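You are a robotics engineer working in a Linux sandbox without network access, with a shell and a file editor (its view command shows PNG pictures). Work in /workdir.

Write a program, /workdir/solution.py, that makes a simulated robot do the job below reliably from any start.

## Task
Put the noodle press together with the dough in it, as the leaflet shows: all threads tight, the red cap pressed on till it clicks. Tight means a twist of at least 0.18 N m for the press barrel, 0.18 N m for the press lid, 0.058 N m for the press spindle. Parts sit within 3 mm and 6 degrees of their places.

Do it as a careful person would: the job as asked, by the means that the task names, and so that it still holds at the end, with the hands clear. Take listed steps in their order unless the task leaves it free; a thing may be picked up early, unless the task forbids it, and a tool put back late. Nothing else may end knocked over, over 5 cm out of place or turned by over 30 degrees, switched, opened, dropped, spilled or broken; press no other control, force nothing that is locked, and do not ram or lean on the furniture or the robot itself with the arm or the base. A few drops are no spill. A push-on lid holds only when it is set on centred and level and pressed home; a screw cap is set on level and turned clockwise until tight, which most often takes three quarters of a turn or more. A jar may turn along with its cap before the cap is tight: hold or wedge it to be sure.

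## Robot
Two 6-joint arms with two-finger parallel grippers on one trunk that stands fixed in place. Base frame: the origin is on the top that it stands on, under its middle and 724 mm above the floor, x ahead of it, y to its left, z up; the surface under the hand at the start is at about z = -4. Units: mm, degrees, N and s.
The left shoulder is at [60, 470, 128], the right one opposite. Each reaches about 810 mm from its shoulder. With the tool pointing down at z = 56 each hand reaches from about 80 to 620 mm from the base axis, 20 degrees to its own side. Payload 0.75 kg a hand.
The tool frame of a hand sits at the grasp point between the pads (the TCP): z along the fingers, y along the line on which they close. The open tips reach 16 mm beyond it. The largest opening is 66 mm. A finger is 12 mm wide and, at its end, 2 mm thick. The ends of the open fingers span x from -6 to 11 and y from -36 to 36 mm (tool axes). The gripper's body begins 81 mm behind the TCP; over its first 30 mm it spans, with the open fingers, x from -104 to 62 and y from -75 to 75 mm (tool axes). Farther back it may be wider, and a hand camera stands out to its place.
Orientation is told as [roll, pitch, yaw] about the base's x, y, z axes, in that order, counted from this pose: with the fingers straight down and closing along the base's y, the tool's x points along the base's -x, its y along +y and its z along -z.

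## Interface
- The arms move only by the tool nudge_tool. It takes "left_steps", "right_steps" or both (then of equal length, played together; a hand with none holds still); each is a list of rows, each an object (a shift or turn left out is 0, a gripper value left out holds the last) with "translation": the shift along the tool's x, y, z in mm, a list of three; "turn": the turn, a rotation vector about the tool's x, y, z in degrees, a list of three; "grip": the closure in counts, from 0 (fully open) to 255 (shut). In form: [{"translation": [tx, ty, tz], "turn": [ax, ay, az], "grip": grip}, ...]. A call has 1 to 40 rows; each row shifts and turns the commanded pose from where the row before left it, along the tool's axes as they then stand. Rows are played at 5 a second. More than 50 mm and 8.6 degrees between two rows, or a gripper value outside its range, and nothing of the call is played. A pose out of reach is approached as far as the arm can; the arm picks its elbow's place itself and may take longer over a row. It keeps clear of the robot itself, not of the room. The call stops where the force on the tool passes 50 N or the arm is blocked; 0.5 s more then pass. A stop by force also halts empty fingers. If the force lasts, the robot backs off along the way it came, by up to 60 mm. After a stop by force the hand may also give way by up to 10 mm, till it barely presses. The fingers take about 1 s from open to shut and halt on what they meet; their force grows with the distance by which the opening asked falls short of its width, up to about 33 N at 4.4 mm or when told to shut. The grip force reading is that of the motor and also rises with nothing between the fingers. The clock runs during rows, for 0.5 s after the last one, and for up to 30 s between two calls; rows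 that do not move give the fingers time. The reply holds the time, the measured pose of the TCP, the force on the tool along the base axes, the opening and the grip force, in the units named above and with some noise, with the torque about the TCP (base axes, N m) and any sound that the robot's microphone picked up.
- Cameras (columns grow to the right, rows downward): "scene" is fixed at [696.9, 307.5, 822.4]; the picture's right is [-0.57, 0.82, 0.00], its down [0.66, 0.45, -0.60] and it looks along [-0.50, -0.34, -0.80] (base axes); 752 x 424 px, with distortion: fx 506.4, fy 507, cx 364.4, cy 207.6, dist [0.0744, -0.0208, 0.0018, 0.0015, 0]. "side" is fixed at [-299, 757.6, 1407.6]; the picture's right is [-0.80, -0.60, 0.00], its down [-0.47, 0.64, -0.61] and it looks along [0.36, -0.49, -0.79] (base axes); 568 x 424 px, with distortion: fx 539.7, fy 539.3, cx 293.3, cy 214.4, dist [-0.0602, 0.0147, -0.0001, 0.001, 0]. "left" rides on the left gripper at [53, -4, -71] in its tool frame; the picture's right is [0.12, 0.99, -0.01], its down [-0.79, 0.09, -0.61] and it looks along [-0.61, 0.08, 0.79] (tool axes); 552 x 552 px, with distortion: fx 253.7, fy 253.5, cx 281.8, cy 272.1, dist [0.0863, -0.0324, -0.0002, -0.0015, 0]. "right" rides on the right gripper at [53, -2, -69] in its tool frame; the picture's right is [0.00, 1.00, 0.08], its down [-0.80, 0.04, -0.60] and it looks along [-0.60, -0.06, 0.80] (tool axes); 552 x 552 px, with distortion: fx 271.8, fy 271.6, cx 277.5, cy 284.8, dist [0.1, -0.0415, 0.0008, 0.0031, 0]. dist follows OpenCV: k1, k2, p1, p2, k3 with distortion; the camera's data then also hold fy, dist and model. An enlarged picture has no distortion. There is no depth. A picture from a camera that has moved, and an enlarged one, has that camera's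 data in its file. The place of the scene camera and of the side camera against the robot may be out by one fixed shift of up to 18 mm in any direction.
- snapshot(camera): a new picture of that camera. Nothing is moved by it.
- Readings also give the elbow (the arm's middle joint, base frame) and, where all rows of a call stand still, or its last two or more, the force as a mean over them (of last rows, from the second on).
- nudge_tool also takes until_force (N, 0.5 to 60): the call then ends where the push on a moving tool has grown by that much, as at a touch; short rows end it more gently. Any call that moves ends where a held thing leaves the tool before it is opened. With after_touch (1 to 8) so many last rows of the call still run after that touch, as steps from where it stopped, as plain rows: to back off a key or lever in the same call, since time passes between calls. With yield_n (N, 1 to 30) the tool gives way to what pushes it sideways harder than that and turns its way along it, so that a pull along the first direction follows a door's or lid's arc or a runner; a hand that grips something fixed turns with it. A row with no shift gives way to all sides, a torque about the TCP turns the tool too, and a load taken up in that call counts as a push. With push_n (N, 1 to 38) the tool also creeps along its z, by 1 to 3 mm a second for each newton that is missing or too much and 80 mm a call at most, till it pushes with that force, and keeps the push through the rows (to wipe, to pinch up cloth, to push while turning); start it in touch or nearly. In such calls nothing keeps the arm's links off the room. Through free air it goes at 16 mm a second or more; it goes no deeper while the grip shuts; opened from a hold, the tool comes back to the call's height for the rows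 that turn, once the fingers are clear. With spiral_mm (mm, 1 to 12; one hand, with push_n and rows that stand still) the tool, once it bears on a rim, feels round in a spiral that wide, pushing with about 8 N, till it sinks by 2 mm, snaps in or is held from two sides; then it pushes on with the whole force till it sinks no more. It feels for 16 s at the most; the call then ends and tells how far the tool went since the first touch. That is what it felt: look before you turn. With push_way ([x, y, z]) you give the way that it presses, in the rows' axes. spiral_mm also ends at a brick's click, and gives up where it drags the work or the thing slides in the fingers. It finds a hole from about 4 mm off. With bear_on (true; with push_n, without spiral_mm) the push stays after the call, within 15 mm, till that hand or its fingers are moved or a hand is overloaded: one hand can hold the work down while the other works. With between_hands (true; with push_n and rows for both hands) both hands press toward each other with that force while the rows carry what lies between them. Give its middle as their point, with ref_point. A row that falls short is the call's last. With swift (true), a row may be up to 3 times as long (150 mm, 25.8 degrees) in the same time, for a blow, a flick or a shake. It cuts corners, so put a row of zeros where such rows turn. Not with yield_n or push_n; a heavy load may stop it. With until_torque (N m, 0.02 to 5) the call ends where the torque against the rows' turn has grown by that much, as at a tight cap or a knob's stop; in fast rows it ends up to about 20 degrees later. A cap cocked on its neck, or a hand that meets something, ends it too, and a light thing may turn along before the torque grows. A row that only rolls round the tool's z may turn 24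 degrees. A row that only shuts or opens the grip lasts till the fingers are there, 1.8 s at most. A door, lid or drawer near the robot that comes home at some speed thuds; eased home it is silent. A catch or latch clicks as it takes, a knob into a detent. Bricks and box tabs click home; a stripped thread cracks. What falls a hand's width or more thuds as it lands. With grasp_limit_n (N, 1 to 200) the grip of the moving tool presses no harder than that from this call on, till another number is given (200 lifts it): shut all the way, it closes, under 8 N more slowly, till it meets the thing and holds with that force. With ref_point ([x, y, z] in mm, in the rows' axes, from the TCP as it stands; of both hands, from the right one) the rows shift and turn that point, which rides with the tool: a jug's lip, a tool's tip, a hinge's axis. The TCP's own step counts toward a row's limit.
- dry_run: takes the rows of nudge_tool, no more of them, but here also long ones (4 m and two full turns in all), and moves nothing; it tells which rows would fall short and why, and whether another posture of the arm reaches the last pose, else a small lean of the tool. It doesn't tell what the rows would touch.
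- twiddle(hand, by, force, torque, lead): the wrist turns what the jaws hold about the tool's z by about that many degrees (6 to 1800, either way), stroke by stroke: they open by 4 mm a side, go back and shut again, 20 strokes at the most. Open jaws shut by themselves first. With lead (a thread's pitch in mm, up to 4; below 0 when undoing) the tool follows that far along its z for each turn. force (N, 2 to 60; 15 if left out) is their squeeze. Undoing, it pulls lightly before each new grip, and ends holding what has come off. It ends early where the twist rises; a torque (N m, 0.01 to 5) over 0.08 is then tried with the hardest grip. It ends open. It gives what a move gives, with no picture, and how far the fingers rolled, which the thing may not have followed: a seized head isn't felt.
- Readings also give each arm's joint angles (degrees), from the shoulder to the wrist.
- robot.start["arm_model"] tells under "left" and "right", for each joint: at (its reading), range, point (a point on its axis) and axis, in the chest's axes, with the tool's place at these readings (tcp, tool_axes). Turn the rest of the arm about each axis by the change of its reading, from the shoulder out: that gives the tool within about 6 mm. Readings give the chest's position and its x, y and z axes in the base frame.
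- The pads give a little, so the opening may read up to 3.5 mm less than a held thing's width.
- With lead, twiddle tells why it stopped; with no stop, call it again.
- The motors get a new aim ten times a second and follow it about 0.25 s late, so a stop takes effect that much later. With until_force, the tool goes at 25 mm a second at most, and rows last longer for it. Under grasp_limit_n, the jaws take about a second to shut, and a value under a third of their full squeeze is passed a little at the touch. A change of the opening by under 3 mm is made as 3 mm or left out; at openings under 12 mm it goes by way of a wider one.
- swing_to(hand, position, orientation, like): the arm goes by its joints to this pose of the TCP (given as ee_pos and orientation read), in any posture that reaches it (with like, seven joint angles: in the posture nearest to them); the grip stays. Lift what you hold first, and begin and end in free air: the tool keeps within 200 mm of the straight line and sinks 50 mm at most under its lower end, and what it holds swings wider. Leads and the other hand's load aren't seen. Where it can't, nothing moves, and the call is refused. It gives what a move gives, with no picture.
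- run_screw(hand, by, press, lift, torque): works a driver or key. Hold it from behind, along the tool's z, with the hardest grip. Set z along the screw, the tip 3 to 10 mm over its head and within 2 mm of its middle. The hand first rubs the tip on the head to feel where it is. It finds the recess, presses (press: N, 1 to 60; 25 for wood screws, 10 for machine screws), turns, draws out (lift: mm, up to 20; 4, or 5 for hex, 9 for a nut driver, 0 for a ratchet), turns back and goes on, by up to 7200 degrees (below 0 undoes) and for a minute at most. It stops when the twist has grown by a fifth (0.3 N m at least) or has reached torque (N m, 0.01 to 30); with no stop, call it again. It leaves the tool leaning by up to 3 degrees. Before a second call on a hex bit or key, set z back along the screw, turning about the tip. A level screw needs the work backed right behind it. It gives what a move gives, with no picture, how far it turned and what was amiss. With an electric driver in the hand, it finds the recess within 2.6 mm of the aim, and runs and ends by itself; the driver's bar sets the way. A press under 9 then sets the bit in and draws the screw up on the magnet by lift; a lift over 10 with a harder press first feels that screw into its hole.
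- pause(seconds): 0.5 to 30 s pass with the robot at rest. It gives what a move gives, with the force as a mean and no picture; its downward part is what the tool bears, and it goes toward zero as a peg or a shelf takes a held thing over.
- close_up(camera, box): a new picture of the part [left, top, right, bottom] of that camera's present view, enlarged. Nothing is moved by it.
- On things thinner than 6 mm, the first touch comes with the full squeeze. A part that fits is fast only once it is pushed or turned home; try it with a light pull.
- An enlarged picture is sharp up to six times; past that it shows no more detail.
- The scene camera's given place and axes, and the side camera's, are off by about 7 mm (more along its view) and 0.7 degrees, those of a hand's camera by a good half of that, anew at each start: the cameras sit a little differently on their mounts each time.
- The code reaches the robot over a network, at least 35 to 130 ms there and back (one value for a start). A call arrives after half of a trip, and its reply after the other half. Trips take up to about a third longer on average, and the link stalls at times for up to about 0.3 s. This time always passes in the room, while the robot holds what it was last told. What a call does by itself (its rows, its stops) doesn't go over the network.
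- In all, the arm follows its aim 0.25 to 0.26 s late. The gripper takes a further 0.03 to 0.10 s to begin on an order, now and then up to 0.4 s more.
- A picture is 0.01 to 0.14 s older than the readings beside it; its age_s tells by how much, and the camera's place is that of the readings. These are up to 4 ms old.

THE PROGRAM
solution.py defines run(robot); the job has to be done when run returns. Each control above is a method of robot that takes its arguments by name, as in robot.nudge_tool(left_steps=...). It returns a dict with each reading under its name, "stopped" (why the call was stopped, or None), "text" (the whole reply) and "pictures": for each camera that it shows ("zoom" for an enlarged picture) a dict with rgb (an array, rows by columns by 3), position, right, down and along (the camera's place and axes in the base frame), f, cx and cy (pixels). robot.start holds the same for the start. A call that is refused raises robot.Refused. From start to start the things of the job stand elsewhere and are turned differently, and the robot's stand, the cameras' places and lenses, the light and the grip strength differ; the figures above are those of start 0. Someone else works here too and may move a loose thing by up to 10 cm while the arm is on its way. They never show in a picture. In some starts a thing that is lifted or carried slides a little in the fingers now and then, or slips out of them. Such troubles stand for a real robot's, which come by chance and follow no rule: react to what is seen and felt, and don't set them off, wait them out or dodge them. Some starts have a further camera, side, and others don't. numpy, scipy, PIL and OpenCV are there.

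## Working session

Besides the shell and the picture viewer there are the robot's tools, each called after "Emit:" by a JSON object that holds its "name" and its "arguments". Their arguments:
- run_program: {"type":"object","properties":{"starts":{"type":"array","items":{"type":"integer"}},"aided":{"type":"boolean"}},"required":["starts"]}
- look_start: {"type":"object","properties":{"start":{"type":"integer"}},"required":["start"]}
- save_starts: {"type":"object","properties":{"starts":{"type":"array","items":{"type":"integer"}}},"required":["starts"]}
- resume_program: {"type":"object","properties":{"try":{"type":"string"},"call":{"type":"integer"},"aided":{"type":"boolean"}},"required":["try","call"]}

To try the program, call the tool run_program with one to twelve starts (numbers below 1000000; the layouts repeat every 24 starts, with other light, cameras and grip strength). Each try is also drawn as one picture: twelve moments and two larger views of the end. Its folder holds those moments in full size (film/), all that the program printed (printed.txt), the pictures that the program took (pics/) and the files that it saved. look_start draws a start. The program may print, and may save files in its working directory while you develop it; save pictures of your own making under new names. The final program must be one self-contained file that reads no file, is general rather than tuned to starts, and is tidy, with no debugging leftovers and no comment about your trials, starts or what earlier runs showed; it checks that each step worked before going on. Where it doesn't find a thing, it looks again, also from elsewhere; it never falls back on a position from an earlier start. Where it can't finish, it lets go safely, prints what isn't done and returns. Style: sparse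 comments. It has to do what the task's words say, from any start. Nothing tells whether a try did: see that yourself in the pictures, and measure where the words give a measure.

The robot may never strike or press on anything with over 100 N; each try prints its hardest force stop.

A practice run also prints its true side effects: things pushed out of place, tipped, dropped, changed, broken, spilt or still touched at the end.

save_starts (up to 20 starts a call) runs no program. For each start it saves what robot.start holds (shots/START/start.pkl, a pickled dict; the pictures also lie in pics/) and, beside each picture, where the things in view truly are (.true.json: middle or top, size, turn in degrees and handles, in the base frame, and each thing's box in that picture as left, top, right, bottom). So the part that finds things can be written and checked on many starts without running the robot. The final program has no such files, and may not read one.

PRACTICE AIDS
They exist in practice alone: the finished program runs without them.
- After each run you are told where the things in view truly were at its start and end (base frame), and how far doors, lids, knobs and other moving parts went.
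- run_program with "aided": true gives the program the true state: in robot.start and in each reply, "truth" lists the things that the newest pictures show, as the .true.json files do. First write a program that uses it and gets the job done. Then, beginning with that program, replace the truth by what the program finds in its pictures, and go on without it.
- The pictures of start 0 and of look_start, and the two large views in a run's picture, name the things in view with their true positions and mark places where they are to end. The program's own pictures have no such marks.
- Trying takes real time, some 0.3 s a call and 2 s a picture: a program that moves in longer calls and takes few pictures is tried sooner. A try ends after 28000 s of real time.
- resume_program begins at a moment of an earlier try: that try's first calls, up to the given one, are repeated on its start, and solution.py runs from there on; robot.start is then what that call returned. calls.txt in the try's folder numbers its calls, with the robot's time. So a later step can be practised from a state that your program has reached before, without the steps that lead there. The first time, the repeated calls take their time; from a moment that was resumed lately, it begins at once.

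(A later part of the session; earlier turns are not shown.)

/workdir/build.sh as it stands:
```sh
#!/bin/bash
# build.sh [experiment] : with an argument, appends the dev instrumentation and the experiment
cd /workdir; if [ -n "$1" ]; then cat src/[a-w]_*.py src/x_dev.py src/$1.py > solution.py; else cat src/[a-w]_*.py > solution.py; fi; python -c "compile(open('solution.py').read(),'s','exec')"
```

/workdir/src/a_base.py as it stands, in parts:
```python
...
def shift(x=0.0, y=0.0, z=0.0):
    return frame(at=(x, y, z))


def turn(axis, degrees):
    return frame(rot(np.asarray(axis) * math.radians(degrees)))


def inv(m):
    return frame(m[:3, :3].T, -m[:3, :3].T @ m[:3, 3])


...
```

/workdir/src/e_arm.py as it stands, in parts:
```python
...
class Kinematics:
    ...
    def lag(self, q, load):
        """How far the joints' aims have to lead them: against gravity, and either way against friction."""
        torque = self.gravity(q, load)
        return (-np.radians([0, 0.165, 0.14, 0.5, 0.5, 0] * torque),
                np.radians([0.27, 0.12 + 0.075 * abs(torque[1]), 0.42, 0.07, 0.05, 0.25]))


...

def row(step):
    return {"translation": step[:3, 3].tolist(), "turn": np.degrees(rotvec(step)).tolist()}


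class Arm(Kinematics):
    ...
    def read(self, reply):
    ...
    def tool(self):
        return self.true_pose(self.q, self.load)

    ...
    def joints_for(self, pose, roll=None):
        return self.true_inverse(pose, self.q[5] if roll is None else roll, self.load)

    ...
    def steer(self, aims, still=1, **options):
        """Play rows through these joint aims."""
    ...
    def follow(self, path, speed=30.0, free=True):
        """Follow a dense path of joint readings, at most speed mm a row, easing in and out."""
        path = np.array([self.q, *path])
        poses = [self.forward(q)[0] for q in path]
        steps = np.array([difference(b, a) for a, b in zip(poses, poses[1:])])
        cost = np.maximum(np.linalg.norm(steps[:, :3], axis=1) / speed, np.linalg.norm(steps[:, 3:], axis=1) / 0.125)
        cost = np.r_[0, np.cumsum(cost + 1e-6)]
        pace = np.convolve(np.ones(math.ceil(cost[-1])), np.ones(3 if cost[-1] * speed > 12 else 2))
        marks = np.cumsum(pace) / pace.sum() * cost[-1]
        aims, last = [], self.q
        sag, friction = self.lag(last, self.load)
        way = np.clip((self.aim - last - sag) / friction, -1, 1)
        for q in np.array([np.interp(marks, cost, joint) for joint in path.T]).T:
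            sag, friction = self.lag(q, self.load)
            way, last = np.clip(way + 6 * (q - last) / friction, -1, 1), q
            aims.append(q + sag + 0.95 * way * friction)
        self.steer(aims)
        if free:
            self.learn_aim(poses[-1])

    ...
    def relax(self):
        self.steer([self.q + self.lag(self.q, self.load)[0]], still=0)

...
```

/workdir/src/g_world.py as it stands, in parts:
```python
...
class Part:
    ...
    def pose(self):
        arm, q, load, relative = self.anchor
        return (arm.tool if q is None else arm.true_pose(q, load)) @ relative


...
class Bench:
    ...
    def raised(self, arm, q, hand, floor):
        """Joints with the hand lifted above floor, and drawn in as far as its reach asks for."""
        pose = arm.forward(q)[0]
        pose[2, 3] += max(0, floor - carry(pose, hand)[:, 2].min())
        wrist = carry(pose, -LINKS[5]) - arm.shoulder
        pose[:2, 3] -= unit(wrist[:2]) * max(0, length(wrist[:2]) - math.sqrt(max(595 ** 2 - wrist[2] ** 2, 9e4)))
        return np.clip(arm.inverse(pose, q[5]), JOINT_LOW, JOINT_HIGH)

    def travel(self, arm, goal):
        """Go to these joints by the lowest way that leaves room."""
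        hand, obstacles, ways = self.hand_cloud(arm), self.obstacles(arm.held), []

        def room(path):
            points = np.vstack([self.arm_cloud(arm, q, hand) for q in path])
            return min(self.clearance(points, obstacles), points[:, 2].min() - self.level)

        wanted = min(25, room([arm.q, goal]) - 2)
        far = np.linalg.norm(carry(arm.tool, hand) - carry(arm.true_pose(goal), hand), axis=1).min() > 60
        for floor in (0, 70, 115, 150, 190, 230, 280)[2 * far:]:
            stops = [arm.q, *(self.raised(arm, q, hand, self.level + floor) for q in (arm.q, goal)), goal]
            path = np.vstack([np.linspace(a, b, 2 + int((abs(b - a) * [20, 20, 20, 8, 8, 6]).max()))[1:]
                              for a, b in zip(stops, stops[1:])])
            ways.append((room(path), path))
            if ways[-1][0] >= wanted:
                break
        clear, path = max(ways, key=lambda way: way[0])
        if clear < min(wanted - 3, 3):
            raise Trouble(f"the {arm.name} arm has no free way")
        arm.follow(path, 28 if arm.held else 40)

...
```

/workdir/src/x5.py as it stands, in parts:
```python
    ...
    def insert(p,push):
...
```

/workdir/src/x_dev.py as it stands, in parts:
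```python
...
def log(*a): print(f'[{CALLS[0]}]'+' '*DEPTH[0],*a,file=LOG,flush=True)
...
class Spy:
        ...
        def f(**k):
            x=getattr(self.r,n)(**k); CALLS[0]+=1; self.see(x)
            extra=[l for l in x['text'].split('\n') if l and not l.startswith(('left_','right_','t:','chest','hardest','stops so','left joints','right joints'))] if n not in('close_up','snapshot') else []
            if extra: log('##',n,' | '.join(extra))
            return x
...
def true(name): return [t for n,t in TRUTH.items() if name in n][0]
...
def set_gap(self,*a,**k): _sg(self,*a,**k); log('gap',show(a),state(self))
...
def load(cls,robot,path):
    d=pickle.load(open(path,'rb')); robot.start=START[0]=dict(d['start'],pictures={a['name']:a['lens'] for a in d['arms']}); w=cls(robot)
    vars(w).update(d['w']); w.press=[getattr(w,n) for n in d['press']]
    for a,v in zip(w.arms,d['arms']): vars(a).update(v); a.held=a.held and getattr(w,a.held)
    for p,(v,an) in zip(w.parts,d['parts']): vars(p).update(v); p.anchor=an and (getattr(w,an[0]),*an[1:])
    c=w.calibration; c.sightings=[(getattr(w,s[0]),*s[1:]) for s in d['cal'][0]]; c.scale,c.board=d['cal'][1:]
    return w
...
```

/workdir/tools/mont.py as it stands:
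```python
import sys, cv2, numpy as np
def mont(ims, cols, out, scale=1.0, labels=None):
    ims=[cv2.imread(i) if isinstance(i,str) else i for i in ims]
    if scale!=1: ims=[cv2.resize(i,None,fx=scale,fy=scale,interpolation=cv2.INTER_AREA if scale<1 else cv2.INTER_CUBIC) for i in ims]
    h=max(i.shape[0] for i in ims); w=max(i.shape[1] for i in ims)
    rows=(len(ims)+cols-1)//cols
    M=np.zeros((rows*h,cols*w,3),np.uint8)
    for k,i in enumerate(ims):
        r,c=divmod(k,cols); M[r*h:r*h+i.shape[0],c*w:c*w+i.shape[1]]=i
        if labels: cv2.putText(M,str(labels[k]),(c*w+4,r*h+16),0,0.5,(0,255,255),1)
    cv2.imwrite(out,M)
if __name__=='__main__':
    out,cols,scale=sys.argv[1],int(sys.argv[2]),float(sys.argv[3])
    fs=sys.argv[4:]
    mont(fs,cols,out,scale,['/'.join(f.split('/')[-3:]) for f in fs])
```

```bash
cd /workdir && grep -v "grasps\|locate" runs/011_start9/log.txt | cut -c1-170; python tools/mont.py v/a.jpg 6 0.46 $(ls runs/011_start9/o*.jpg | tail -24)
```

```text
[74] {'name': 'press barrel', 'centre': [351.0, 230.0, 38.0], 'size': [58.0, 58.0, 91.0], 'yaw': -21.0, 'tilt': 93, 'foot_top_z': [-5.0, 81.0]}
[74] take left barrel (60,-60,10)
[75]  gap (66.00) <[242.4  -2.4  60.3] z[0.1 0.1] h120> F[-0.53, 1.82, -4.93] M[-0.07, -0.05, 0.01] gap 66.0 0.1N
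[77]   fit s=0.22 n=474 [ 0.01 -1.39  0.35 -2.64  1.15 -0.7 ] <[322.9 192.   42.9] z[24.1 51.6] h-117>
[78]   fit s=0.74 n=312 [-0.2   0.12  0.77  0.62 -0.32 -0.7 ] <[331.6 188.3  40.5] z[24.2 51.9] h-120>
[79]  glide miss [ 0.83 -0.75 -0.76] <[357.1 245.6  53.5] z[-12.9 -28. ] h-115> F[-6.1, 3.5, 0.5] M[0.05, 0.13, 0.0] gap 66.0 0.2N
[80]  glide miss [-0.69 -0.03  0.02] <[358.6 244.9  40.7] z[-12.8 -27.9] h-115> F[2.2, -0.1, 3.6] M[0.03, 0.11, 0.0] gap 66.0 0.0N
[80]  settle True 1 [-0.69 -0.03  0.02  0.1   0.23  0.01]
[81]  TRUE barrel [353.0, 229.0, 38.0] -21.0 93 
[81]  gap (0,200) <[358.4 244.9  40.5] z[-12.9 -27.9] h-115> F[1.31, 0.01, 2.51] M[0.04, -0.01, 0.1] gap 51.1 31.2N
[82]  TRUE barrel [351.0, 230.0, 60.0] -21.0 92 
[82]  glide miss [ 1.74 -0.77  2.63] <[356.7 245.6  62.9] z[-13.2 -27.7] h-115> F[-1.6, 0.9, -7.3] M[-0.04, -0.2, -0.03] gap 51.1 32.0N
[83]  fit s=0.79 n=406 [-1.15 -0.4  -0.07 -0.28  0.11  0.11] <[330.9 190.1  62.4] z[24.4 51.8] h52>
[83]  held True <[51.8 -0.4 33.4] z[-49.7  -0.1] h-1>
[83] set_down left (315,15,11.25)
[84]  TRUE barrel [316.0, 15.0, 82.0] 87.0 2 
[85]  TRUE barrel [316.0, 15.0, 64.0] 86.0 2 
[85]  glide miss [-0.44 -0.72  0.4 ] <[318.1  17.3  80.4] z[-38.3 -31.4] h40> F[1.2, -0.5, 1.3] M[0.16, 0.03, -0.05] gap 51.1 31.2N
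[86]  TRUE barrel [316.0, 14.0, 57.0] 87.0 2 
[86]  glide miss [-0.53  0.53 -3.38] <[318.2  16.1  73.1] z[-38.2 -31.7] h39> F[1.0, 0.5, 4.5] M[0.18, -0.01, -0.05] gap 51.1 32.3N
[86]  let_go left
[88]   TRUE barrel [315.0, 15.0, 56.0] 87.0 0 
[88]   gap (66.00) <[318.   16.3  73.1] z[-38.2 -31.7] h39> F[-1.0, 1.37, -1.62] M[-0.06, -0.18, 0.03] gap 66.0 0.0N
[89]   glide miss [ 0.95  1.49 -0.39] <[348.4  40.9  97. ] z[-38.1 -31.8] h39> F[-1.7, 1.8, -4.8] M[-0.15, -0.08, 0.07] gap 66.0 0.1N
[90]  fit s=0.80 n=502 [-0.97 -0.3  -0.93 -1.72 -1.26 -0.  ] <[316.6  13.8  10.7] z[-1.3  1.7] h40>
[91] SAVED barrel call 91 real 153
[91] take right die (4.50,0,0)
[92]  gap (59.67) <[ 331.2 -428.   261.4] z[-2.1  1.3] h-172> F[6.75, 1.6, 3.12] M[-0.05, -0.11, 0.1] gap 59.5 0.0N
[94]   fit s=0.89 n=304 [ 0.23 -0.3  -0.99 -0.25 -0.17  0.  ] <[233.4   1.3  10.3] z[-0.2  0.3] h-20>
[95]  glide miss [-2.02  0.92 -1.13] <[243.6  -1.3  43.3] z[0.  0.2] h-161> F[1.7, 0.9, 3.0] M[-0.14, -0.06, 0.14] gap 59.5 0.1N
[96]  glide miss [-1.24  1.24 -0.23] <[242.8  -1.6  30.4] z[-0.1  0.1] h-161> F[0.5, 0.4, 2.6] M[-0.1, -0.09, 0.1] gap 59.5 0.1N
[97]  glide miss [-1.25 -0.33 -0.5 ] <[242.8  -0.1  39.7] z[0.1 0.2] h-161> F[2.3, 4.5, -3.3] M[-0.08, 0.08, -0.05] gap 59.5 0.0N
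[98]  glide miss [-0.13  0.03 -1.24] <[241.7  -0.4  31.4] z[0.2 0.1] h-161> F[1.6, 1.6, 3.1] M[-0.06, 0.08, 0.0] gap 59.5 0.1N
[98]  settle True 3 [-0.13  0.03 -1.24 -0.11  0.17  0.06]
[99]  gap (0,200) <[240.9  -1.1  31.1] z[-0.1 -0.1] h-160> F[-1.65, -4.8, 3.23] M[0.19, 0.09, -0.07] gap 42.6 31.7N
[100]  TRUE die [241.0, -2.0, 38.0] -20.0 0 
[100]  glide miss [1.03 0.34 1.86] <[240.   -1.3  54.3] z[-0.3 -0.4] h-160> F[0.8, 0.6, -6.5] M[0.13, -0.04, 0.03] gap 42.6 32.8N
[101]  TRUE die [242.0, -1.0, 39.0] -20.0 0 
[101]  fit s=0.82 n=256 [ 0.05  0.04  0.37  0.35 -0.01 -0.  ] <[238.2  -1.8  33.6] z[-0.   0.6] h-20>
[101]  held True <[ 2.2  0.  20.6] z[0.1 0.3] h-140>
[101] SAVED helddie call 101 real 167
[102] TRUE die [343.0, -85.0, 124.0] 15.0 0 
[103]  fit s=0.74 n=839 [-0.27  0.45 -0.73 -0.08 -0.01 -0.  ] <[ 322.6 -108.9   10.8] z[-0.   0.1] h-40>
[104] fit s=0.84 n=255 [ 0.02  0.05 -0.02 -0.25  0.02 -0.  ] <[338.5 -84.5 120.7] z[ 0.4 -0.1] h15>
[104] held True <[ 2.2  0.1 20.6] z[0.1 0. ] h-140>
[105] TRUE die [326.0, -108.0, 99.0] 15.0 0 
[105] glide miss [ 0.85 -1.09  0.26] <[ 323.4 -106.1  116.4] z[-0.6 -0. ] h-125> F[5.5, 10.2, -1.1] M[-0.06, 0.13, -0.11] gap 42.6 31.8N
[106] TRUE die [328.0, -110.0, 91.0] 14.0 0 
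[106] glide miss [-0.56  0.97 -1.42] <[ 324.7 -108.2  108.1] z[ 0.  -0.2] h-125> F[-0.2, -1.3, 2.1] M[0.02, 0.08, 0.04] gap 42.6 31.9N
[107] TRUE die [327.0, -109.0, 97.0] 14.0 0 
[107] glide miss [-0.42  0.28  1.55] <[ 324.6 -107.4  114.1] z[-0.2 -0.3] h-125> F[0.3, 0.8, -5.4] M[0.05, -0.13, -0.09] gap 42.6 31.9N
[108] TRUE die [328.0, -109.0, 92.0] 15.0 0 
[108] glide miss [-0.54  0.43 -2.28] <[ 324.6 -107.7  109. ] z[0.1 0. ] h-125> F[0.2, -1.0, 1.7] M[-0.01, 0.1, -0.14] gap 42.6 32.1N
[109] TRUE die [327.0, -109.0, 96.0] 15.0 0 
[109] glide miss [0.3  0.26 2.3 ] <[ 323.9 -107.4  113.4] z[-0.3 -0.2] h-125> F[1.3, 0.6, -6.3] M[0.04, -0.07, -0.09] gap 42.6 31.8N
[110] TRUE die [327.0, -109.0, 90.0] 15.0 0 
[110] glide miss [ 0.02  0.51 -0.24] <[ 324.1 -107.8  106.9] z[-0.   0.1] h-125> F[1.2, 1.3, 2.3] M[-0.02, 0.07, -0.03] gap 42.6 32.3N
[110] settle True 5 [ 0.02  0.49 -0.24 -0.13  0.04  0.14]
[111]  fit s=0.71 n=605 [ 0.24 -0.38  0.02 -0.05  0.05  0.  ] <[ 323.  -109.4   11.1] z[0.  0.1] h-40>
[111] rel <[-0.2 -0.5 75.1] z[ 0.  -0.3] h55>
[112] TRUE die [328.0, -108.0, 82.0] 15.0 0 
[112] glide miss [-0.46 -0.6  -3.5 ] <[ 324.8 -107.1   99.5] z[0.2 0.4] h-125> F[0.7, 0.9, 7.8] M[-0.09, 0.25, -0.04] gap 42.6 31.5N
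[112] rel <[-0.   0.7 67.5] z[ 0.  -0.6] h55> 66.96648528297976
[113]  fit s=0.71 n=594 [ 0.29  0.    0.02 -0.01 -0.01  0.  ] <[ 323.3 -109.4   11.4] z[-0.  0.] h-40>
[114] fit s=0.86 n=255 [ 0.08  0.03 -0.12 -0.01  0.62 -0.  ] <[ 323.3 -108.9   78.8] z[0.1 0. ] h15>
[114] held True <[ 2.4  0.1 20.5] z[-0.5  0. ] h-140>
[114] rel <[-0.3  0.4 67.6] z[0.  0.1] h55>
[114] let_go right
[116]  gap (59.81) <[ 324.5 -107.5   99.3] z[0.2 0.3] h-125> F[-1.53, -2.25, -1.5] M[0.1, -0.01, 0.01] gap 59.5 0.0N
[117]  glide miss [0.07 0.07 1.43] <[ 324.4 -107.6  128.4] z[ 0.1 -0. ] h-125> F[0.1, 0.4, -5.1] M[0.09, -0.01, 0.0] gap 59.5 0.1N
[118]  fit s=0.74 n=769 [-0.19  0.21  0.2  -0.07  0.07  0.  ] <[ 323.1 -109.2   11.4] z[0.1 0.1] h-40>
[119]  fit s=0.85 n=308 [ 0.76  0.19  0.18  0.04 -0.1  -0.  ] <[ 323.  -108.7   79.1] z[-0.1 -0. ] h15>
[119] rel <[-0.3  0.3 67.6] z[-0.1 -0.2] h55>
[119] SAVED diein call 119 real 192
[119] take right barrel (73,0,0)
[120]  gap (66.00) <[ 324.7 -106.7  129.8] z[0.3 0.5] h-125> F[2.62, 3.78, -2.74] M[-0.11, -0.02, 0.03] gap 65.7 0.1N
[122]   fit s=0.77 n=821 [ 0.23  0.13 -0.11 -0.07 -0.03  0.  ] <[311.5  15.   11.1] z[-0.   0.1] h40>
[123]  glide miss [-1.29 -0.12  1.51] <[314.3  17.7 106.4] z[0.1 0.2] h-121> F[8.7, 17.9, 1.3] M[-0.07, 0.11, -0.01] gap 65.7 0.2N
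[124]  glide miss [-0.97 -0.4  -2.24] <[314.   18.   98.1] z[0.1 0.3] h-120> F[3.9, 8.9, 2.3] M[-0.1, -0.02, -0.13] gap 65.7 0.1N
[125]  glide miss [-0.45  0.3   2.29] <[313.5  17.4 102.6] z[-0.  0.] h-120> F[-2.9, -6.9, -3.8] M[0.07, -0.01, 0.12] gap 65.7 0.1N
[126]  glide miss [-0.23  0.18  1.34] <[313.2  17.5  94.5] z[ 0.2 -0. ] h-120> F[2.5, 2.4, 2.8] M[-0.06, 0.07, 0.1] gap 65.7 0.0N
[126]  settle True 3 [-0.23  0.18  1.34  0.01  0.19  0.1 ]
[127]  gap (0,200) <[312.9  17.6  94.5] z[0.1 0. ] h-121> F[-0.42, -2.07, 2.0] M[0.18, 0.17, -0.04] gap 51.0 31.7N
[128]  TRUE barrel [315.0, 15.0, 80.0] 87.0 0 
[128]  glide miss [ 0.4  -0.28  1.03] <[312.5  18.  118.6] z[ 0.2 -0.1] h-120> F[-7.8, -16.0, -5.7] M[0.12, -0.01, -0.09] gap 51.0 32.3N
[129]  fit s=0.78 n=689 [ 0.1   0.11 -0.02  0.16  0.02 -0.  ] <[311.3  15.4  34.9] z[-0.2  0.1] h40>
[129]  held True <[ 3.1 -0.  83.4] z[-0.1  0.1] h-160>
[129] SAVED heldbarrel call 129 real 204
[130] TRUE barrel [297.0, -106.0, 165.0] -155.0 0 
[131]  fit s=0.72 n=680 [ 0.44 -0.37 -0.23 -0.06  0.04  0.  ] <[ 322.4 -108.6   11.2] z[0.  0.1] h-40>
[132] fit s=0.78 n=687 [ 0.02  0.06  0.56 -0.03  0.02  0.  ] <[ 291.5 -106.3  120.4] z[0.1 0.1] h155>
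[132] held True <[ 3.2  0.1 83.9] z[-0.1  0.1] h-160>
[133] TRUE barrel [326.0, -109.0, 140.0] -154.0 0 
[133] glide miss [ 1.57 -0.53  0.98] <[ 317.8 -108.2  180. ] z[-0.3 -0.1] h-5> F[-5.3, -6.6, -3.3] M[-0.1, -0.02, -0.1] gap 50.6 31.0N
[134] TRUE barrel [326.0, -109.0, 131.0] -154.0 0 
[134] glide miss [ 1.27  0.43 -0.59] <[ 318.  -109.2  171.6] z[-0.3 -0.1] h-5> F[-1.2, 0.9, 1.9] M[-0.04, 0.09, -0.11] gap 50.6 31.1N
[135] TRUE barrel [327.0, -109.0, 139.0] -154.0 0 
[135] glide miss [0.46 0.12 0.78] <[ 318.8 -108.8  179.2] z[-0.2 -0.3] h-5> F[-6.4, -6.7, -6.2] M[0.13, 0.01, -0.13] gap 50.6 31.3N
[136] TRUE barrel [327.0, -109.0, 131.0] -154.0 0 
[136] glide miss [-0.12 -0.    0.21] <[ 319.4 -108.7  170.8] z[-0.  -0.1] h-5> F[1.0, 3.0, 0.8] M[-0.03, 0.09, -0.07] gap 50.6 31.2N
[136] settle True 3 [-0.22  0.    0.21  0.    0.08 -0.07]
[137]  fit s=0.76 n=503 [ 0.3   0.1  -0.21 -0.26 -0.33 -0.  ] <[ 322.7 -109.2   11.5] z[-0.3  0.3] h-40>
[137] rel <[ 0.3  0.1 75.2] z[ 0.4 -0. ] h-164>
[138] TRUE barrel [327.0, -109.0, 122.0] -154.0 0 
[138] glide miss [ 0.15  0.19 -3.17] <[ 319.5 -109.   162. ] z[-0.1 -0.1] h-5> F[0.2, 2.3, 9.6] M[-0.01, 0.2, 0.08] gap 50.6 31.0N
[138] rel <[ 0.5 -0.2 66.5] z[ 0.3 -0. ] h-164> 59.318980119999125
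[139]  fit s=0.76 n=519 [-0.21 -0.41  0.2  -0.24 -0.21 -0.  ] <[ 322.3 -109.7   11.8] z[-0.2  0.2] h-40>
[140] fit s=0.78 n=692 [ 0.    0.15 -0.09  0.05 -0.11 -0.  ] <[ 322.2 -109.6   78.3] z[ 0.1 -0.1] h155>
[140] held True <[ 3.   0.2 83.9] z[-0.   0.1] h-160>
[140] rel <[ 0.3 -0.  66.5] z[ 0.4 -0. ] h-164>
[140] SAVED barrelon call 140 real 224
```

```bash
cd /workdir && cat > src/x6.py <<'E'
def run(robot):
    w=load(Handler,Spy(robot),'/workdir/runs/011_start9/state_barrelon.pkl'); CALLS[0]=140; a=w.right; r=a.robot; p=w.barrel
    Spy.see=lambda s,x:[TRUTH.update({t['name']:t}) for t in x.get('truth') or []]
    def rep(k): log(k,'q5 %.1f lag %.2f z %.1f'%(np.degrees(a.q[5]),np.degrees(a.aim[5]-a.q[5]),a.tool[2,3]),a.reply['right_contact_force'],a.reply['right_moment'][2],'B',true('barrel')['centre'],true('barrel')['yaw'],'S',true('stand')['centre'][:2],true('stand')['yaw'])
    for stroke in range(3):
        c=shift(*p.pose[:2,3]); m=a.tool
        for k in range(1,30):
            if a.q[5]>np.radians(150): break
            g=c@turn(Z,-15*k)@inv(c)@m; g[2,3]=a.tool[2,3]-3
            q=a.joints_for(g); sag,F=a.lag(q,a.load); way=np.sign(a.joints_for(shift(z=-5)@g)-q)*[0,1,1,0,0,0]
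            a.steer([(a.aim+q+sag+way*F*.9)/2,q+sag+way*F*.9]); rep(k)
        g=a.tool; a.relax(); a.set_gap(62); a.follow([np.r_[a.q[:5],np.radians(-150)]],free=False); a.set_gap(0); rep('regrip')
E
./build.sh x6
```

```text
(no output)
```

Emit:
{"name": "resume_program", "arguments": {"try": "011_start9", "call": 140, "aided": true}}

```text
start 9: the program crashed; ended at 272 s after 22 calls; force stops 0; side effects: none; picture: runs/012_start9/film.png
truly, at the start (base frame, mm): noodle press stand middle [397.0, -45.0, 46.0], turned -43.0 degrees; brass noodle die middle [202.0, 263.0, 15.0], turned -21.0 degrees; noodle dough middle [397.0, 318.0, 34.0], turned 41.0 degrees; white piston middle [202.0, 98.0, 23.0], turned 48.0 degrees; black cross handle middle [301.0, -297.0, 24.0], turned 89.0 degrees; press barrel middle [331.0, 239.0, 38.0], turned 65.0 degrees; press lid middle [435.0, -215.0, 25.0], turned -151.0 degrees; press spindle middle [445.0, -285.0, 54.0], turned 91.0 degrees; red end cap middle [220.0, -252.0, 18.0], turned -74.0 degrees; beech board middle [342.0, -54.0, 15.0], turned -86.0 degrees; noodle press leaflet middle [621.0, -53.0, 132.0], turned -88.0 degrees
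truly, at the end (base frame, mm): noodle press stand middle [316.0, 19.0, 52.0], turned -33.0 degrees; brass noodle die middle [405.0, 24.0, 15.0], turned -84.0 degrees; noodle dough middle [397.0, 318.0, 34.0], turned 41.0 degrees; white piston middle [202.0, 98.0, 23.0], turned 48.0 degrees; black cross handle middle [301.0, -297.0, 24.0], turned 89.0 degrees; press barrel middle [299.0, 113.0, 56.0], turned 92.0 degrees; press lid middle [435.0, -215.0, 25.0], turned -151.0 degrees; press spindle middle [445.0, -285.0, 54.0], turned 91.0 degrees; red end cap middle [220.0, -252.0, 18.0], turned -74.0 degrees; beech board middle [342.0, -54.0, 15.0], turned -86.0 degrees; noodle press leaflet middle [621.0, -53.0, 132.0], turned -88.0 degrees; napkin middle [643.0, 412.0, 20.0], its own corners [[605.0, 294.0, 8.0], [638.0, 375.0, -1.0], [674.0, 504.0, -1.0], [593.0, 385.0, 25.0]], 17% lying open
Traceback (most recent call last):
  File "solution.py", line 1160, in run
    g=a.tool; a.relax(); a.set_gap(62); a.follow([np.r_[a.q[:5],np.radians(-150)]],free=False); a.set_gap(0); rep('regrip')
                                        ~~~~~~~~^^^^^^^^^^^^^^^^^^^^^^^^^^^^^^^^^^^^^^^^^^^^^^
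  File "solution.py", line 574, in follow
    self.steer(aims)
    ~~~~~~~~~~^^^^^^
  File "solution.py", line 555, in steer
    if self.play(rows[first:first + 40], **options)["stopped"]:
       ~~~~~~~~~^^^^^^^^^^^^^^^^^^^^^^^^^^^^^^^^^^^
  File "solution.py", line 541, in play
    self.read(self.robot.nudge_tool(**{self.name + "_steps": rows}, **options))
              ~~~~~~~~~~~~~~~~~~~~~^^^^^^^^^^^^^^^^^^^^^^^^^^^^^^^^^^^^^^^^^^^
  File "solution.py", line 1083, in f
    x=getattr(self.r,n)(**k); CALLS[0]+=1; self.see(x)
Refused: row 2 steps farther than a row can; nothing moved
```

```bash
cd /workdir && cat runs/012_start9/log.txt | cut -c1-170
```

```text
[141] 1 q5 -106.1 lag 0.31 z 154.9 [-1.6, -3.0, 0.6] 0.1 B [299.0, 113.0, 56.0] 92.0 S [316.0, 19.0] -33.0
[142] 2 q5 -91.1 lag 0.31 z 148.7 [0.3, 1.3, 3.2] 0.12 B [299.0, 113.0, 56.0] 92.0 S [316.0, 19.0] -33.0
[143] 3 q5 -76.1 lag 0.33 z 142.9 [0.3, 1.4, 3.9] 0.12 B [299.0, 113.0, 56.0] 92.0 S [316.0, 19.0] -33.0
[144] 4 q5 -61.1 lag 0.29 z 136.4 [-0.5, -0.8, 1.9] 0.06 B [299.0, 113.0, 56.0] 92.0 S [316.0, 19.0] -33.0
[145] 5 q5 -46.2 lag 0.30 z 130.8 [0.2, 0.5, 3.2] 0.13 B [299.0, 113.0, 56.0] 92.0 S [316.0, 19.0] -33.0
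[146] 6 q5 -31.2 lag 0.28 z 124.7 [0.3, 1.0, 4.0] 0.07 B [299.0, 113.0, 56.0] 92.0 S [316.0, 19.0] -33.0
[147] 7 q5 -16.4 lag 0.42 z 119.0 [1.2, 1.0, 3.3] 0.09 B [299.0, 113.0, 56.0] 92.0 S [316.0, 19.0] -33.0
[148] 8 q5 -1.3 lag 0.29 z 112.3 [1.7, 2.1, 2.5] 0.1 B [299.0, 113.0, 56.0] 92.0 S [316.0, 19.0] -33.0
[149] 9 q5 13.4 lag 0.52 z 106.6 [-0.2, 2.0, 2.7] 0.08 B [299.0, 113.0, 56.0] 92.0 S [316.0, 19.0] -33.0
[150] 10 q5 28.5 lag 0.38 z 100.3 [0.4, -0.1, 3.5] 0.13 B [299.0, 113.0, 56.0] 92.0 S [316.0, 19.0] -33.0
[151] 11 q5 43.7 lag 0.15 z 92.9 [-1.1, -1.5, 2.5] 0.08 B [299.0, 113.0, 56.0] 92.0 S [316.0, 19.0] -33.0
[152] 12 q5 58.7 lag 0.13 z 86.9 [-0.7, -0.5, 2.4] 0.08 B [299.0, 113.0, 56.0] 92.0 S [316.0, 19.0] -33.0
[153] 13 q5 73.6 lag 0.23 z 79.6 [-3.1, -4.7, 0.9] 0.06 B [299.0, 113.0, 56.0] 92.0 S [316.0, 19.0] -33.0
[154] 14 q5 88.3 lag 0.56 z 73.6 [1.4, 1.1, 1.9] 0.13 B [299.0, 113.0, 56.0] 92.0 S [316.0, 19.0] -33.0
[155] 15 q5 104.0 lag -0.10 z 67.8 [1.3, 0.7, 2.4] 0.05 B [299.0, 113.0, 56.0] 92.0 S [316.0, 19.0] -33.0
[156] 16 q5 118.4 lag 0.56 z 60.5 [-1.5, -2.0, 1.3] 0.13 B [299.0, 113.0, 56.0] 92.0 S [316.0, 19.0] -33.0
[157] 17 q5 133.6 lag 0.43 z 54.0 [1.3, 1.9, 2.0] 0.05 B [299.0, 113.0, 56.0] 92.0 S [316.0, 19.0] -33.0
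[158] 18 q5 148.9 lag 0.21 z 46.9 [-2.3, -3.4, 3.2] 0.03 B [299.0, 113.0, 56.0] 92.0 S [316.0, 19.0] -33.0
[159] 19 q5 163.8 lag 0.40 z 41.4 [0.0, -0.5, 2.3] 0.14 B [299.0, 113.0, 56.0] 92.0 S [316.0, 19.0] -33.0
[161] gap (62) <[ 319.6 -110.3   40.7] z[-0.5 -0.3] h70> F[-2.94, -4.74, 0.64] M[-0.1, -0.02, 0.02] gap 62.1 0.1N
```

```bash
cd /workdir && sed -n '70,78p;112,125p;138,142p' runs/011_start9/calls.txt | tr '\n' ';'; echo; sed -n '70,78p;112,125p;138,143p' runs/012_start9/calls.txt | tr '\n' ';'; ls runs/012_start9/film
```

```text
70 130.5 s nudge_tool;71 132.2 s nudge_tool;72 134.2 s nudge_tool;73 134.3 s close_up;74 134.4 s snapshot;75 135.8 s nudge_tool;76 141.5 s nudge_tool;77 141.6 s close_up;78 141.9 s close_up;112 202.5 s nudge_tool;113 202.7 s close_up;114 203.0 s close_up;115 203.9 s nudge_tool;116 205.3 s nudge_tool;117 207.3 s nudge_tool;118 207.4 s close_up;119 207.7 s close_up;120 209.3 s nudge_tool;121 211.3 s nudge_tool;122 211.4 s close_up;123 213.6 s nudge_tool;124 215.1 s nudge_tool;125 216.5 s nudge_tool;138 235.7 s nudge_tool;139 235.8 s close_up;140 236.1 s close_up;
70 130.5 s nudge_tool;71 132.2 s nudge_tool;72 134.2 s nudge_tool;73 134.3 s close_up;74 134.4 s snapshot;75 135.8 s nudge_tool;76 141.5 s nudge_tool;77 141.6 s close_up;78 141.9 s close_up;112 202.9 s nudge_tool;113 203.1 s close_up;114 203.4 s close_up;115 204.3 s nudge_tool;116 210.3 s nudge_tool;117 212.3 s nudge_tool;118 212.4 s close_up;119 212.7 s close_up;120 218.9 s nudge_tool;121 220.9 s nudge_tool;122 221.0 s close_up;123 223.2 s nudge_tool;124 224.7 s nudge_tool;125 226.1 s nudge_tool;138 245.3 s nudge_tool;139 245.4 s close_up;140 245.7 s close_up;141 246.9 s nudge_tool;142 248.2 s nudge_tool;143 249.4 s nudge_tool;00_134s.png
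01_141s.png
02_149s.png
03_166s.png
04_178s.png
05_188s.png
06_198s.png
07_210s.png
08_223s.png
09_249s.png
10_263s.png
11_272s.png
```

View /workdir/runs/012_start9/film.png

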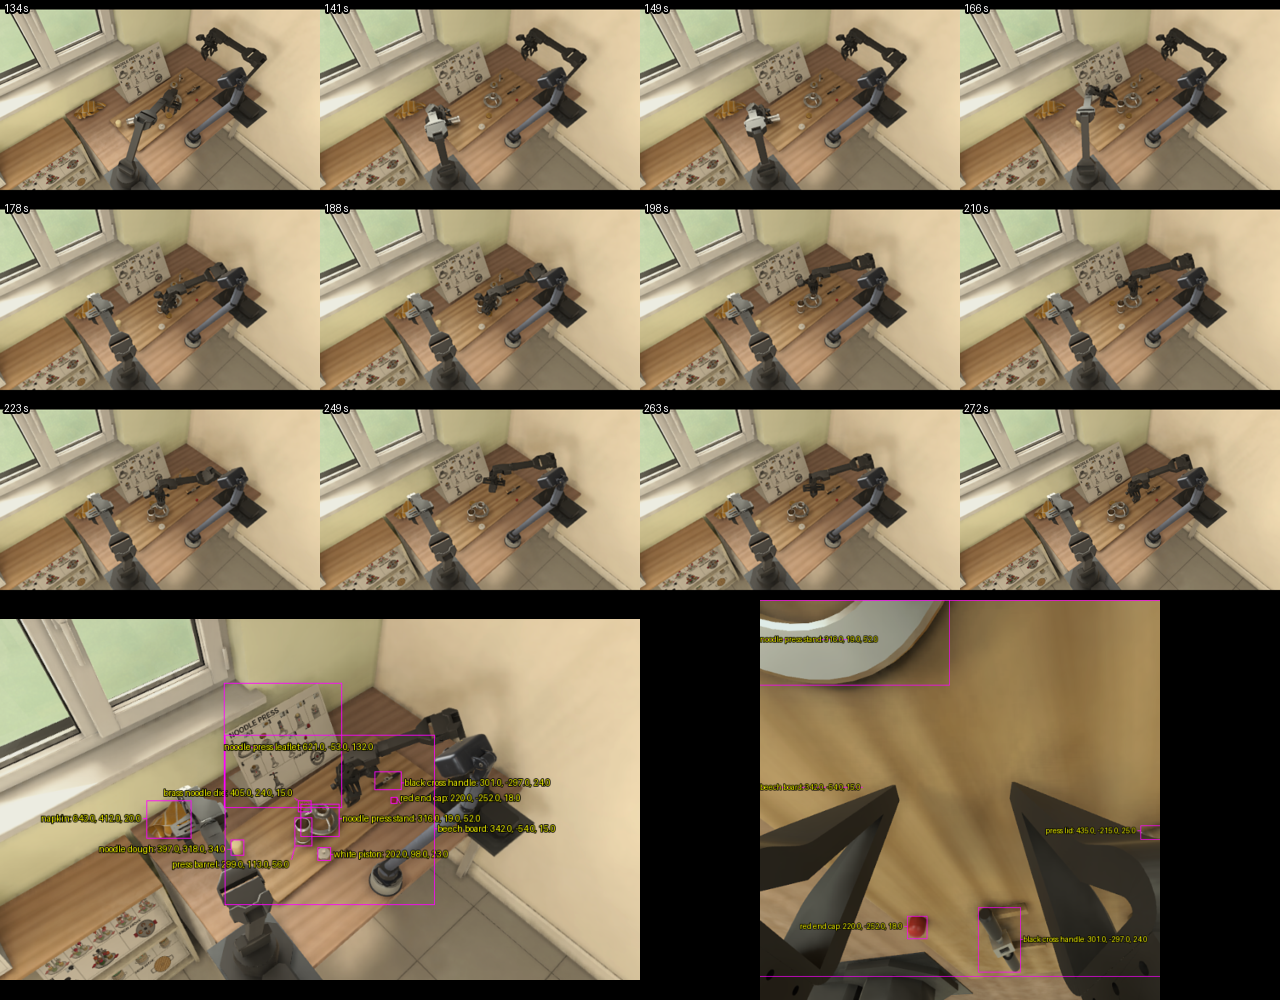

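```bash
cd /workdir && paste <(cut -d' ' -f1,2 runs/011_start9/calls.txt) <(cut -d' ' -f2 runs/012_start9/calls.txt) | awk 'NR<=140{d=$3-$2; if ((d-p)^2>0.005) print; p=d}'; python - <<'E'
import sys,glob,cv2; sys.path.insert(0,'tools')
from mont import mont
fs=sorted(glob.glob('runs/012_start9/film/*.png'))[4:10]; ims=[cv2.imread(f)[90:280,260:460] for f in fs]
mont(ims,3,'v/a.jpg',2.3,[f[-10:] for f in fs])
E
ls runs/012_start9/pics | head
```

```text
102 190.8	191.2
116 205.3	210.3
120 209.3	218.9
172_zoom.json
172_zoom.png
```

View /workdir/v/a.jpg

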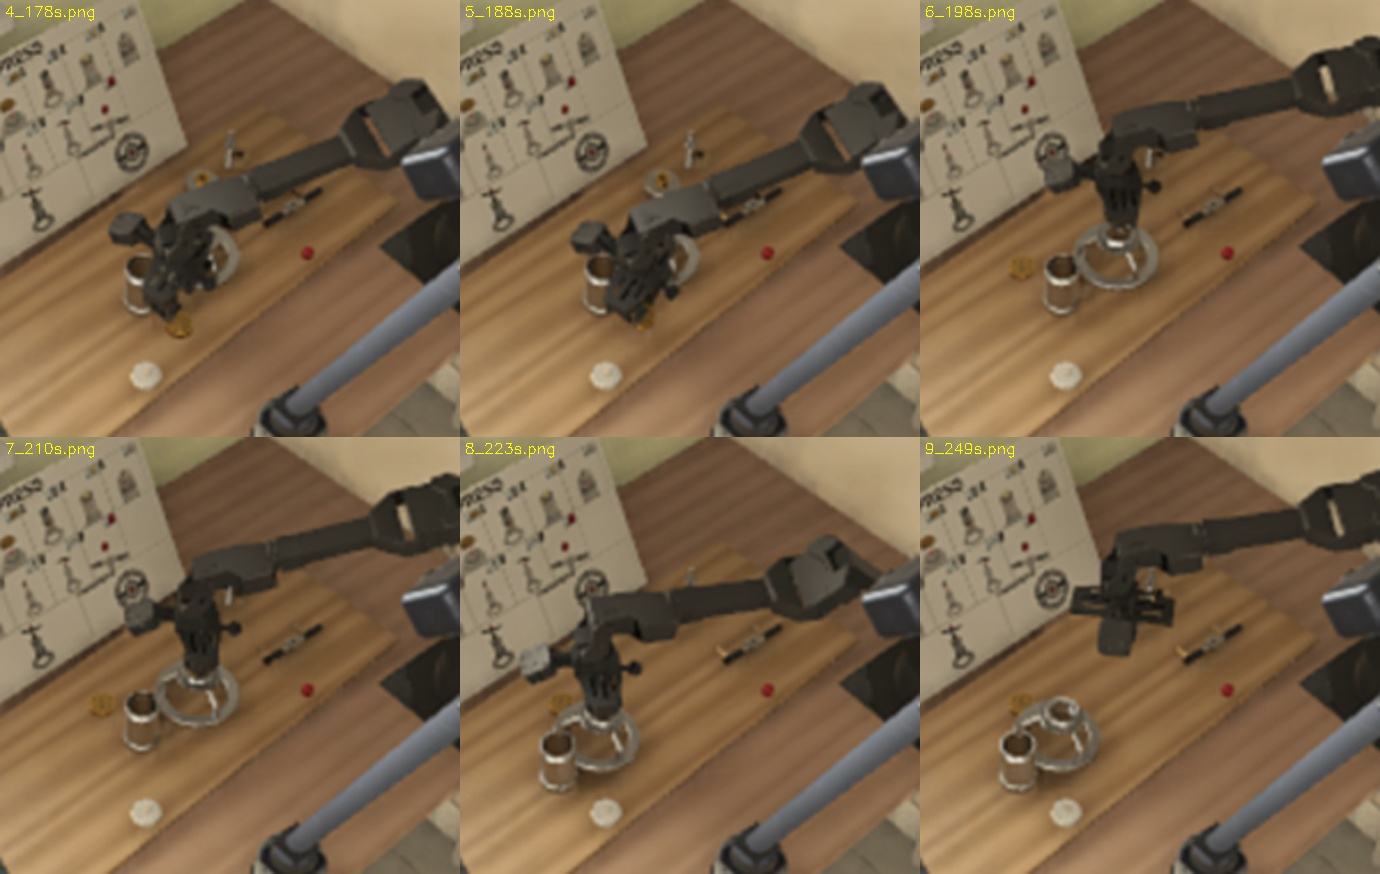

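```bash
cd /workdir
python - <<'E'
s=open('/workdir/src/e_arm.py').read()
s=s.replace('''        """Follow a dense path of joint readings, at most speed mm a row, easing in and out."""
        path = np.array([self.q, *path])
''','''        """Follow a path of joint readings, at most speed mm a row, easing in and out."""
        path = dense([self.q, *path])
''')
s=s.replace('''def row(step):''','''def dense(stops):
    return np.vstack([stops[0]] + [np.linspace(a, b, 2 + int((abs(b - a) * [20, 20, 20, 8, 8, 6]).max()))[1:]
                                   for a, b in zip(stops, stops[1:])])


def row(step):''')
open('/workdir/src/e_arm.py','w').write(s)
s=open('/workdir/src/g_world.py').read()
s=s.replace('''            stops = [arm.q, *(self.raised(arm, q, hand, self.level + floor) for q in (arm.q, goal)), goal]
            path = np.vstack([np.linspace(a, b, 2 + int((abs(b - a) * [20, 20, 20, 8, 8, 6]).max()))[1:]
                              for a, b in zip(stops, stops[1:])])
''','''            path = dense([arm.q, *(self.raised(arm, q, hand, self.level + floor) for q in (arm.q, goal)), goal])
''')
open('/workdir/src/g_world.py','w').write(s)
a=open('/workdir/src/x5.py').read(); b=open('/workdir/src/x6.py').read().split('\n')
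b='    p=w.barrel\n'+'\n'.join(b[2:]).replace("range(3)","range(4)")
open('/workdir/src/x6.py','w').write(a+b)
E
./build.sh x6
```

```text
(no output)
```

Emit:
{"name": "resume_program", "arguments": {"try": "010_start9", "call": 73, "aided": true}}

```text
start 9: the program ran to its end; ended at 397 s after 169 calls; force stops 0; side effects: np barrel is still touched; picture: runs/013_start9/film.png
truly, at the start (base frame, mm): noodle press stand middle [397.0, -45.0, 46.0], turned -43.0 degrees; brass noodle die middle [202.0, 263.0, 15.0], turned -21.0 degrees; noodle dough middle [397.0, 318.0, 34.0], turned 41.0 degrees; white piston middle [202.0, 98.0, 23.0], turned 48.0 degrees; black cross handle middle [301.0, -297.0, 24.0], turned 89.0 degrees; press barrel middle [331.0, 239.0, 38.0], turned 65.0 degrees; press lid middle [435.0, -215.0, 25.0], turned -151.0 degrees; press spindle middle [445.0, -285.0, 54.0], turned 91.0 degrees; red end cap middle [220.0, -252.0, 18.0], turned -74.0 degrees; beech board middle [342.0, -54.0, 15.0], turned -86.0 degrees; noodle press leaflet middle [621.0, -53.0, 132.0], turned -88.0 degrees
truly, at the end (base frame, mm): noodle press stand middle [334.0, -99.0, 46.0], turned -35.0 degrees; brass noodle die middle [334.0, -99.0, 82.0], turned 20.0 degrees; noodle dough middle [398.0, 318.0, 34.0], turned 41.0 degrees; white piston middle [203.0, 98.0, 23.0], turned 48.0 degrees; black cross handle middle [301.0, -297.0, 24.0], turned 89.0 degrees; press barrel middle [334.0, -99.0, 116.0], turned 59.0 degrees; press lid middle [436.0, -214.0, 25.0], turned -151.0 degrees; press spindle middle [445.0, -284.0, 54.0], turned 91.0 degrees; red end cap middle [220.0, -252.0, 18.0], turned -74.0 degrees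; beech board middle [342.0, -54.0, 15.0], turned -86.0 degrees; noodle press leaflet middle [621.0, -53.0, 132.0], turned -88.0 degrees; napkin middle [643.0, 412.0, 20.0], its own corners [[605.0, 294.0, 8.0], [638.0, 375.0, -1.0], [674.0, 504.0, -1.0], [593.0, 385.0, 25.0]], 17% lying open
```

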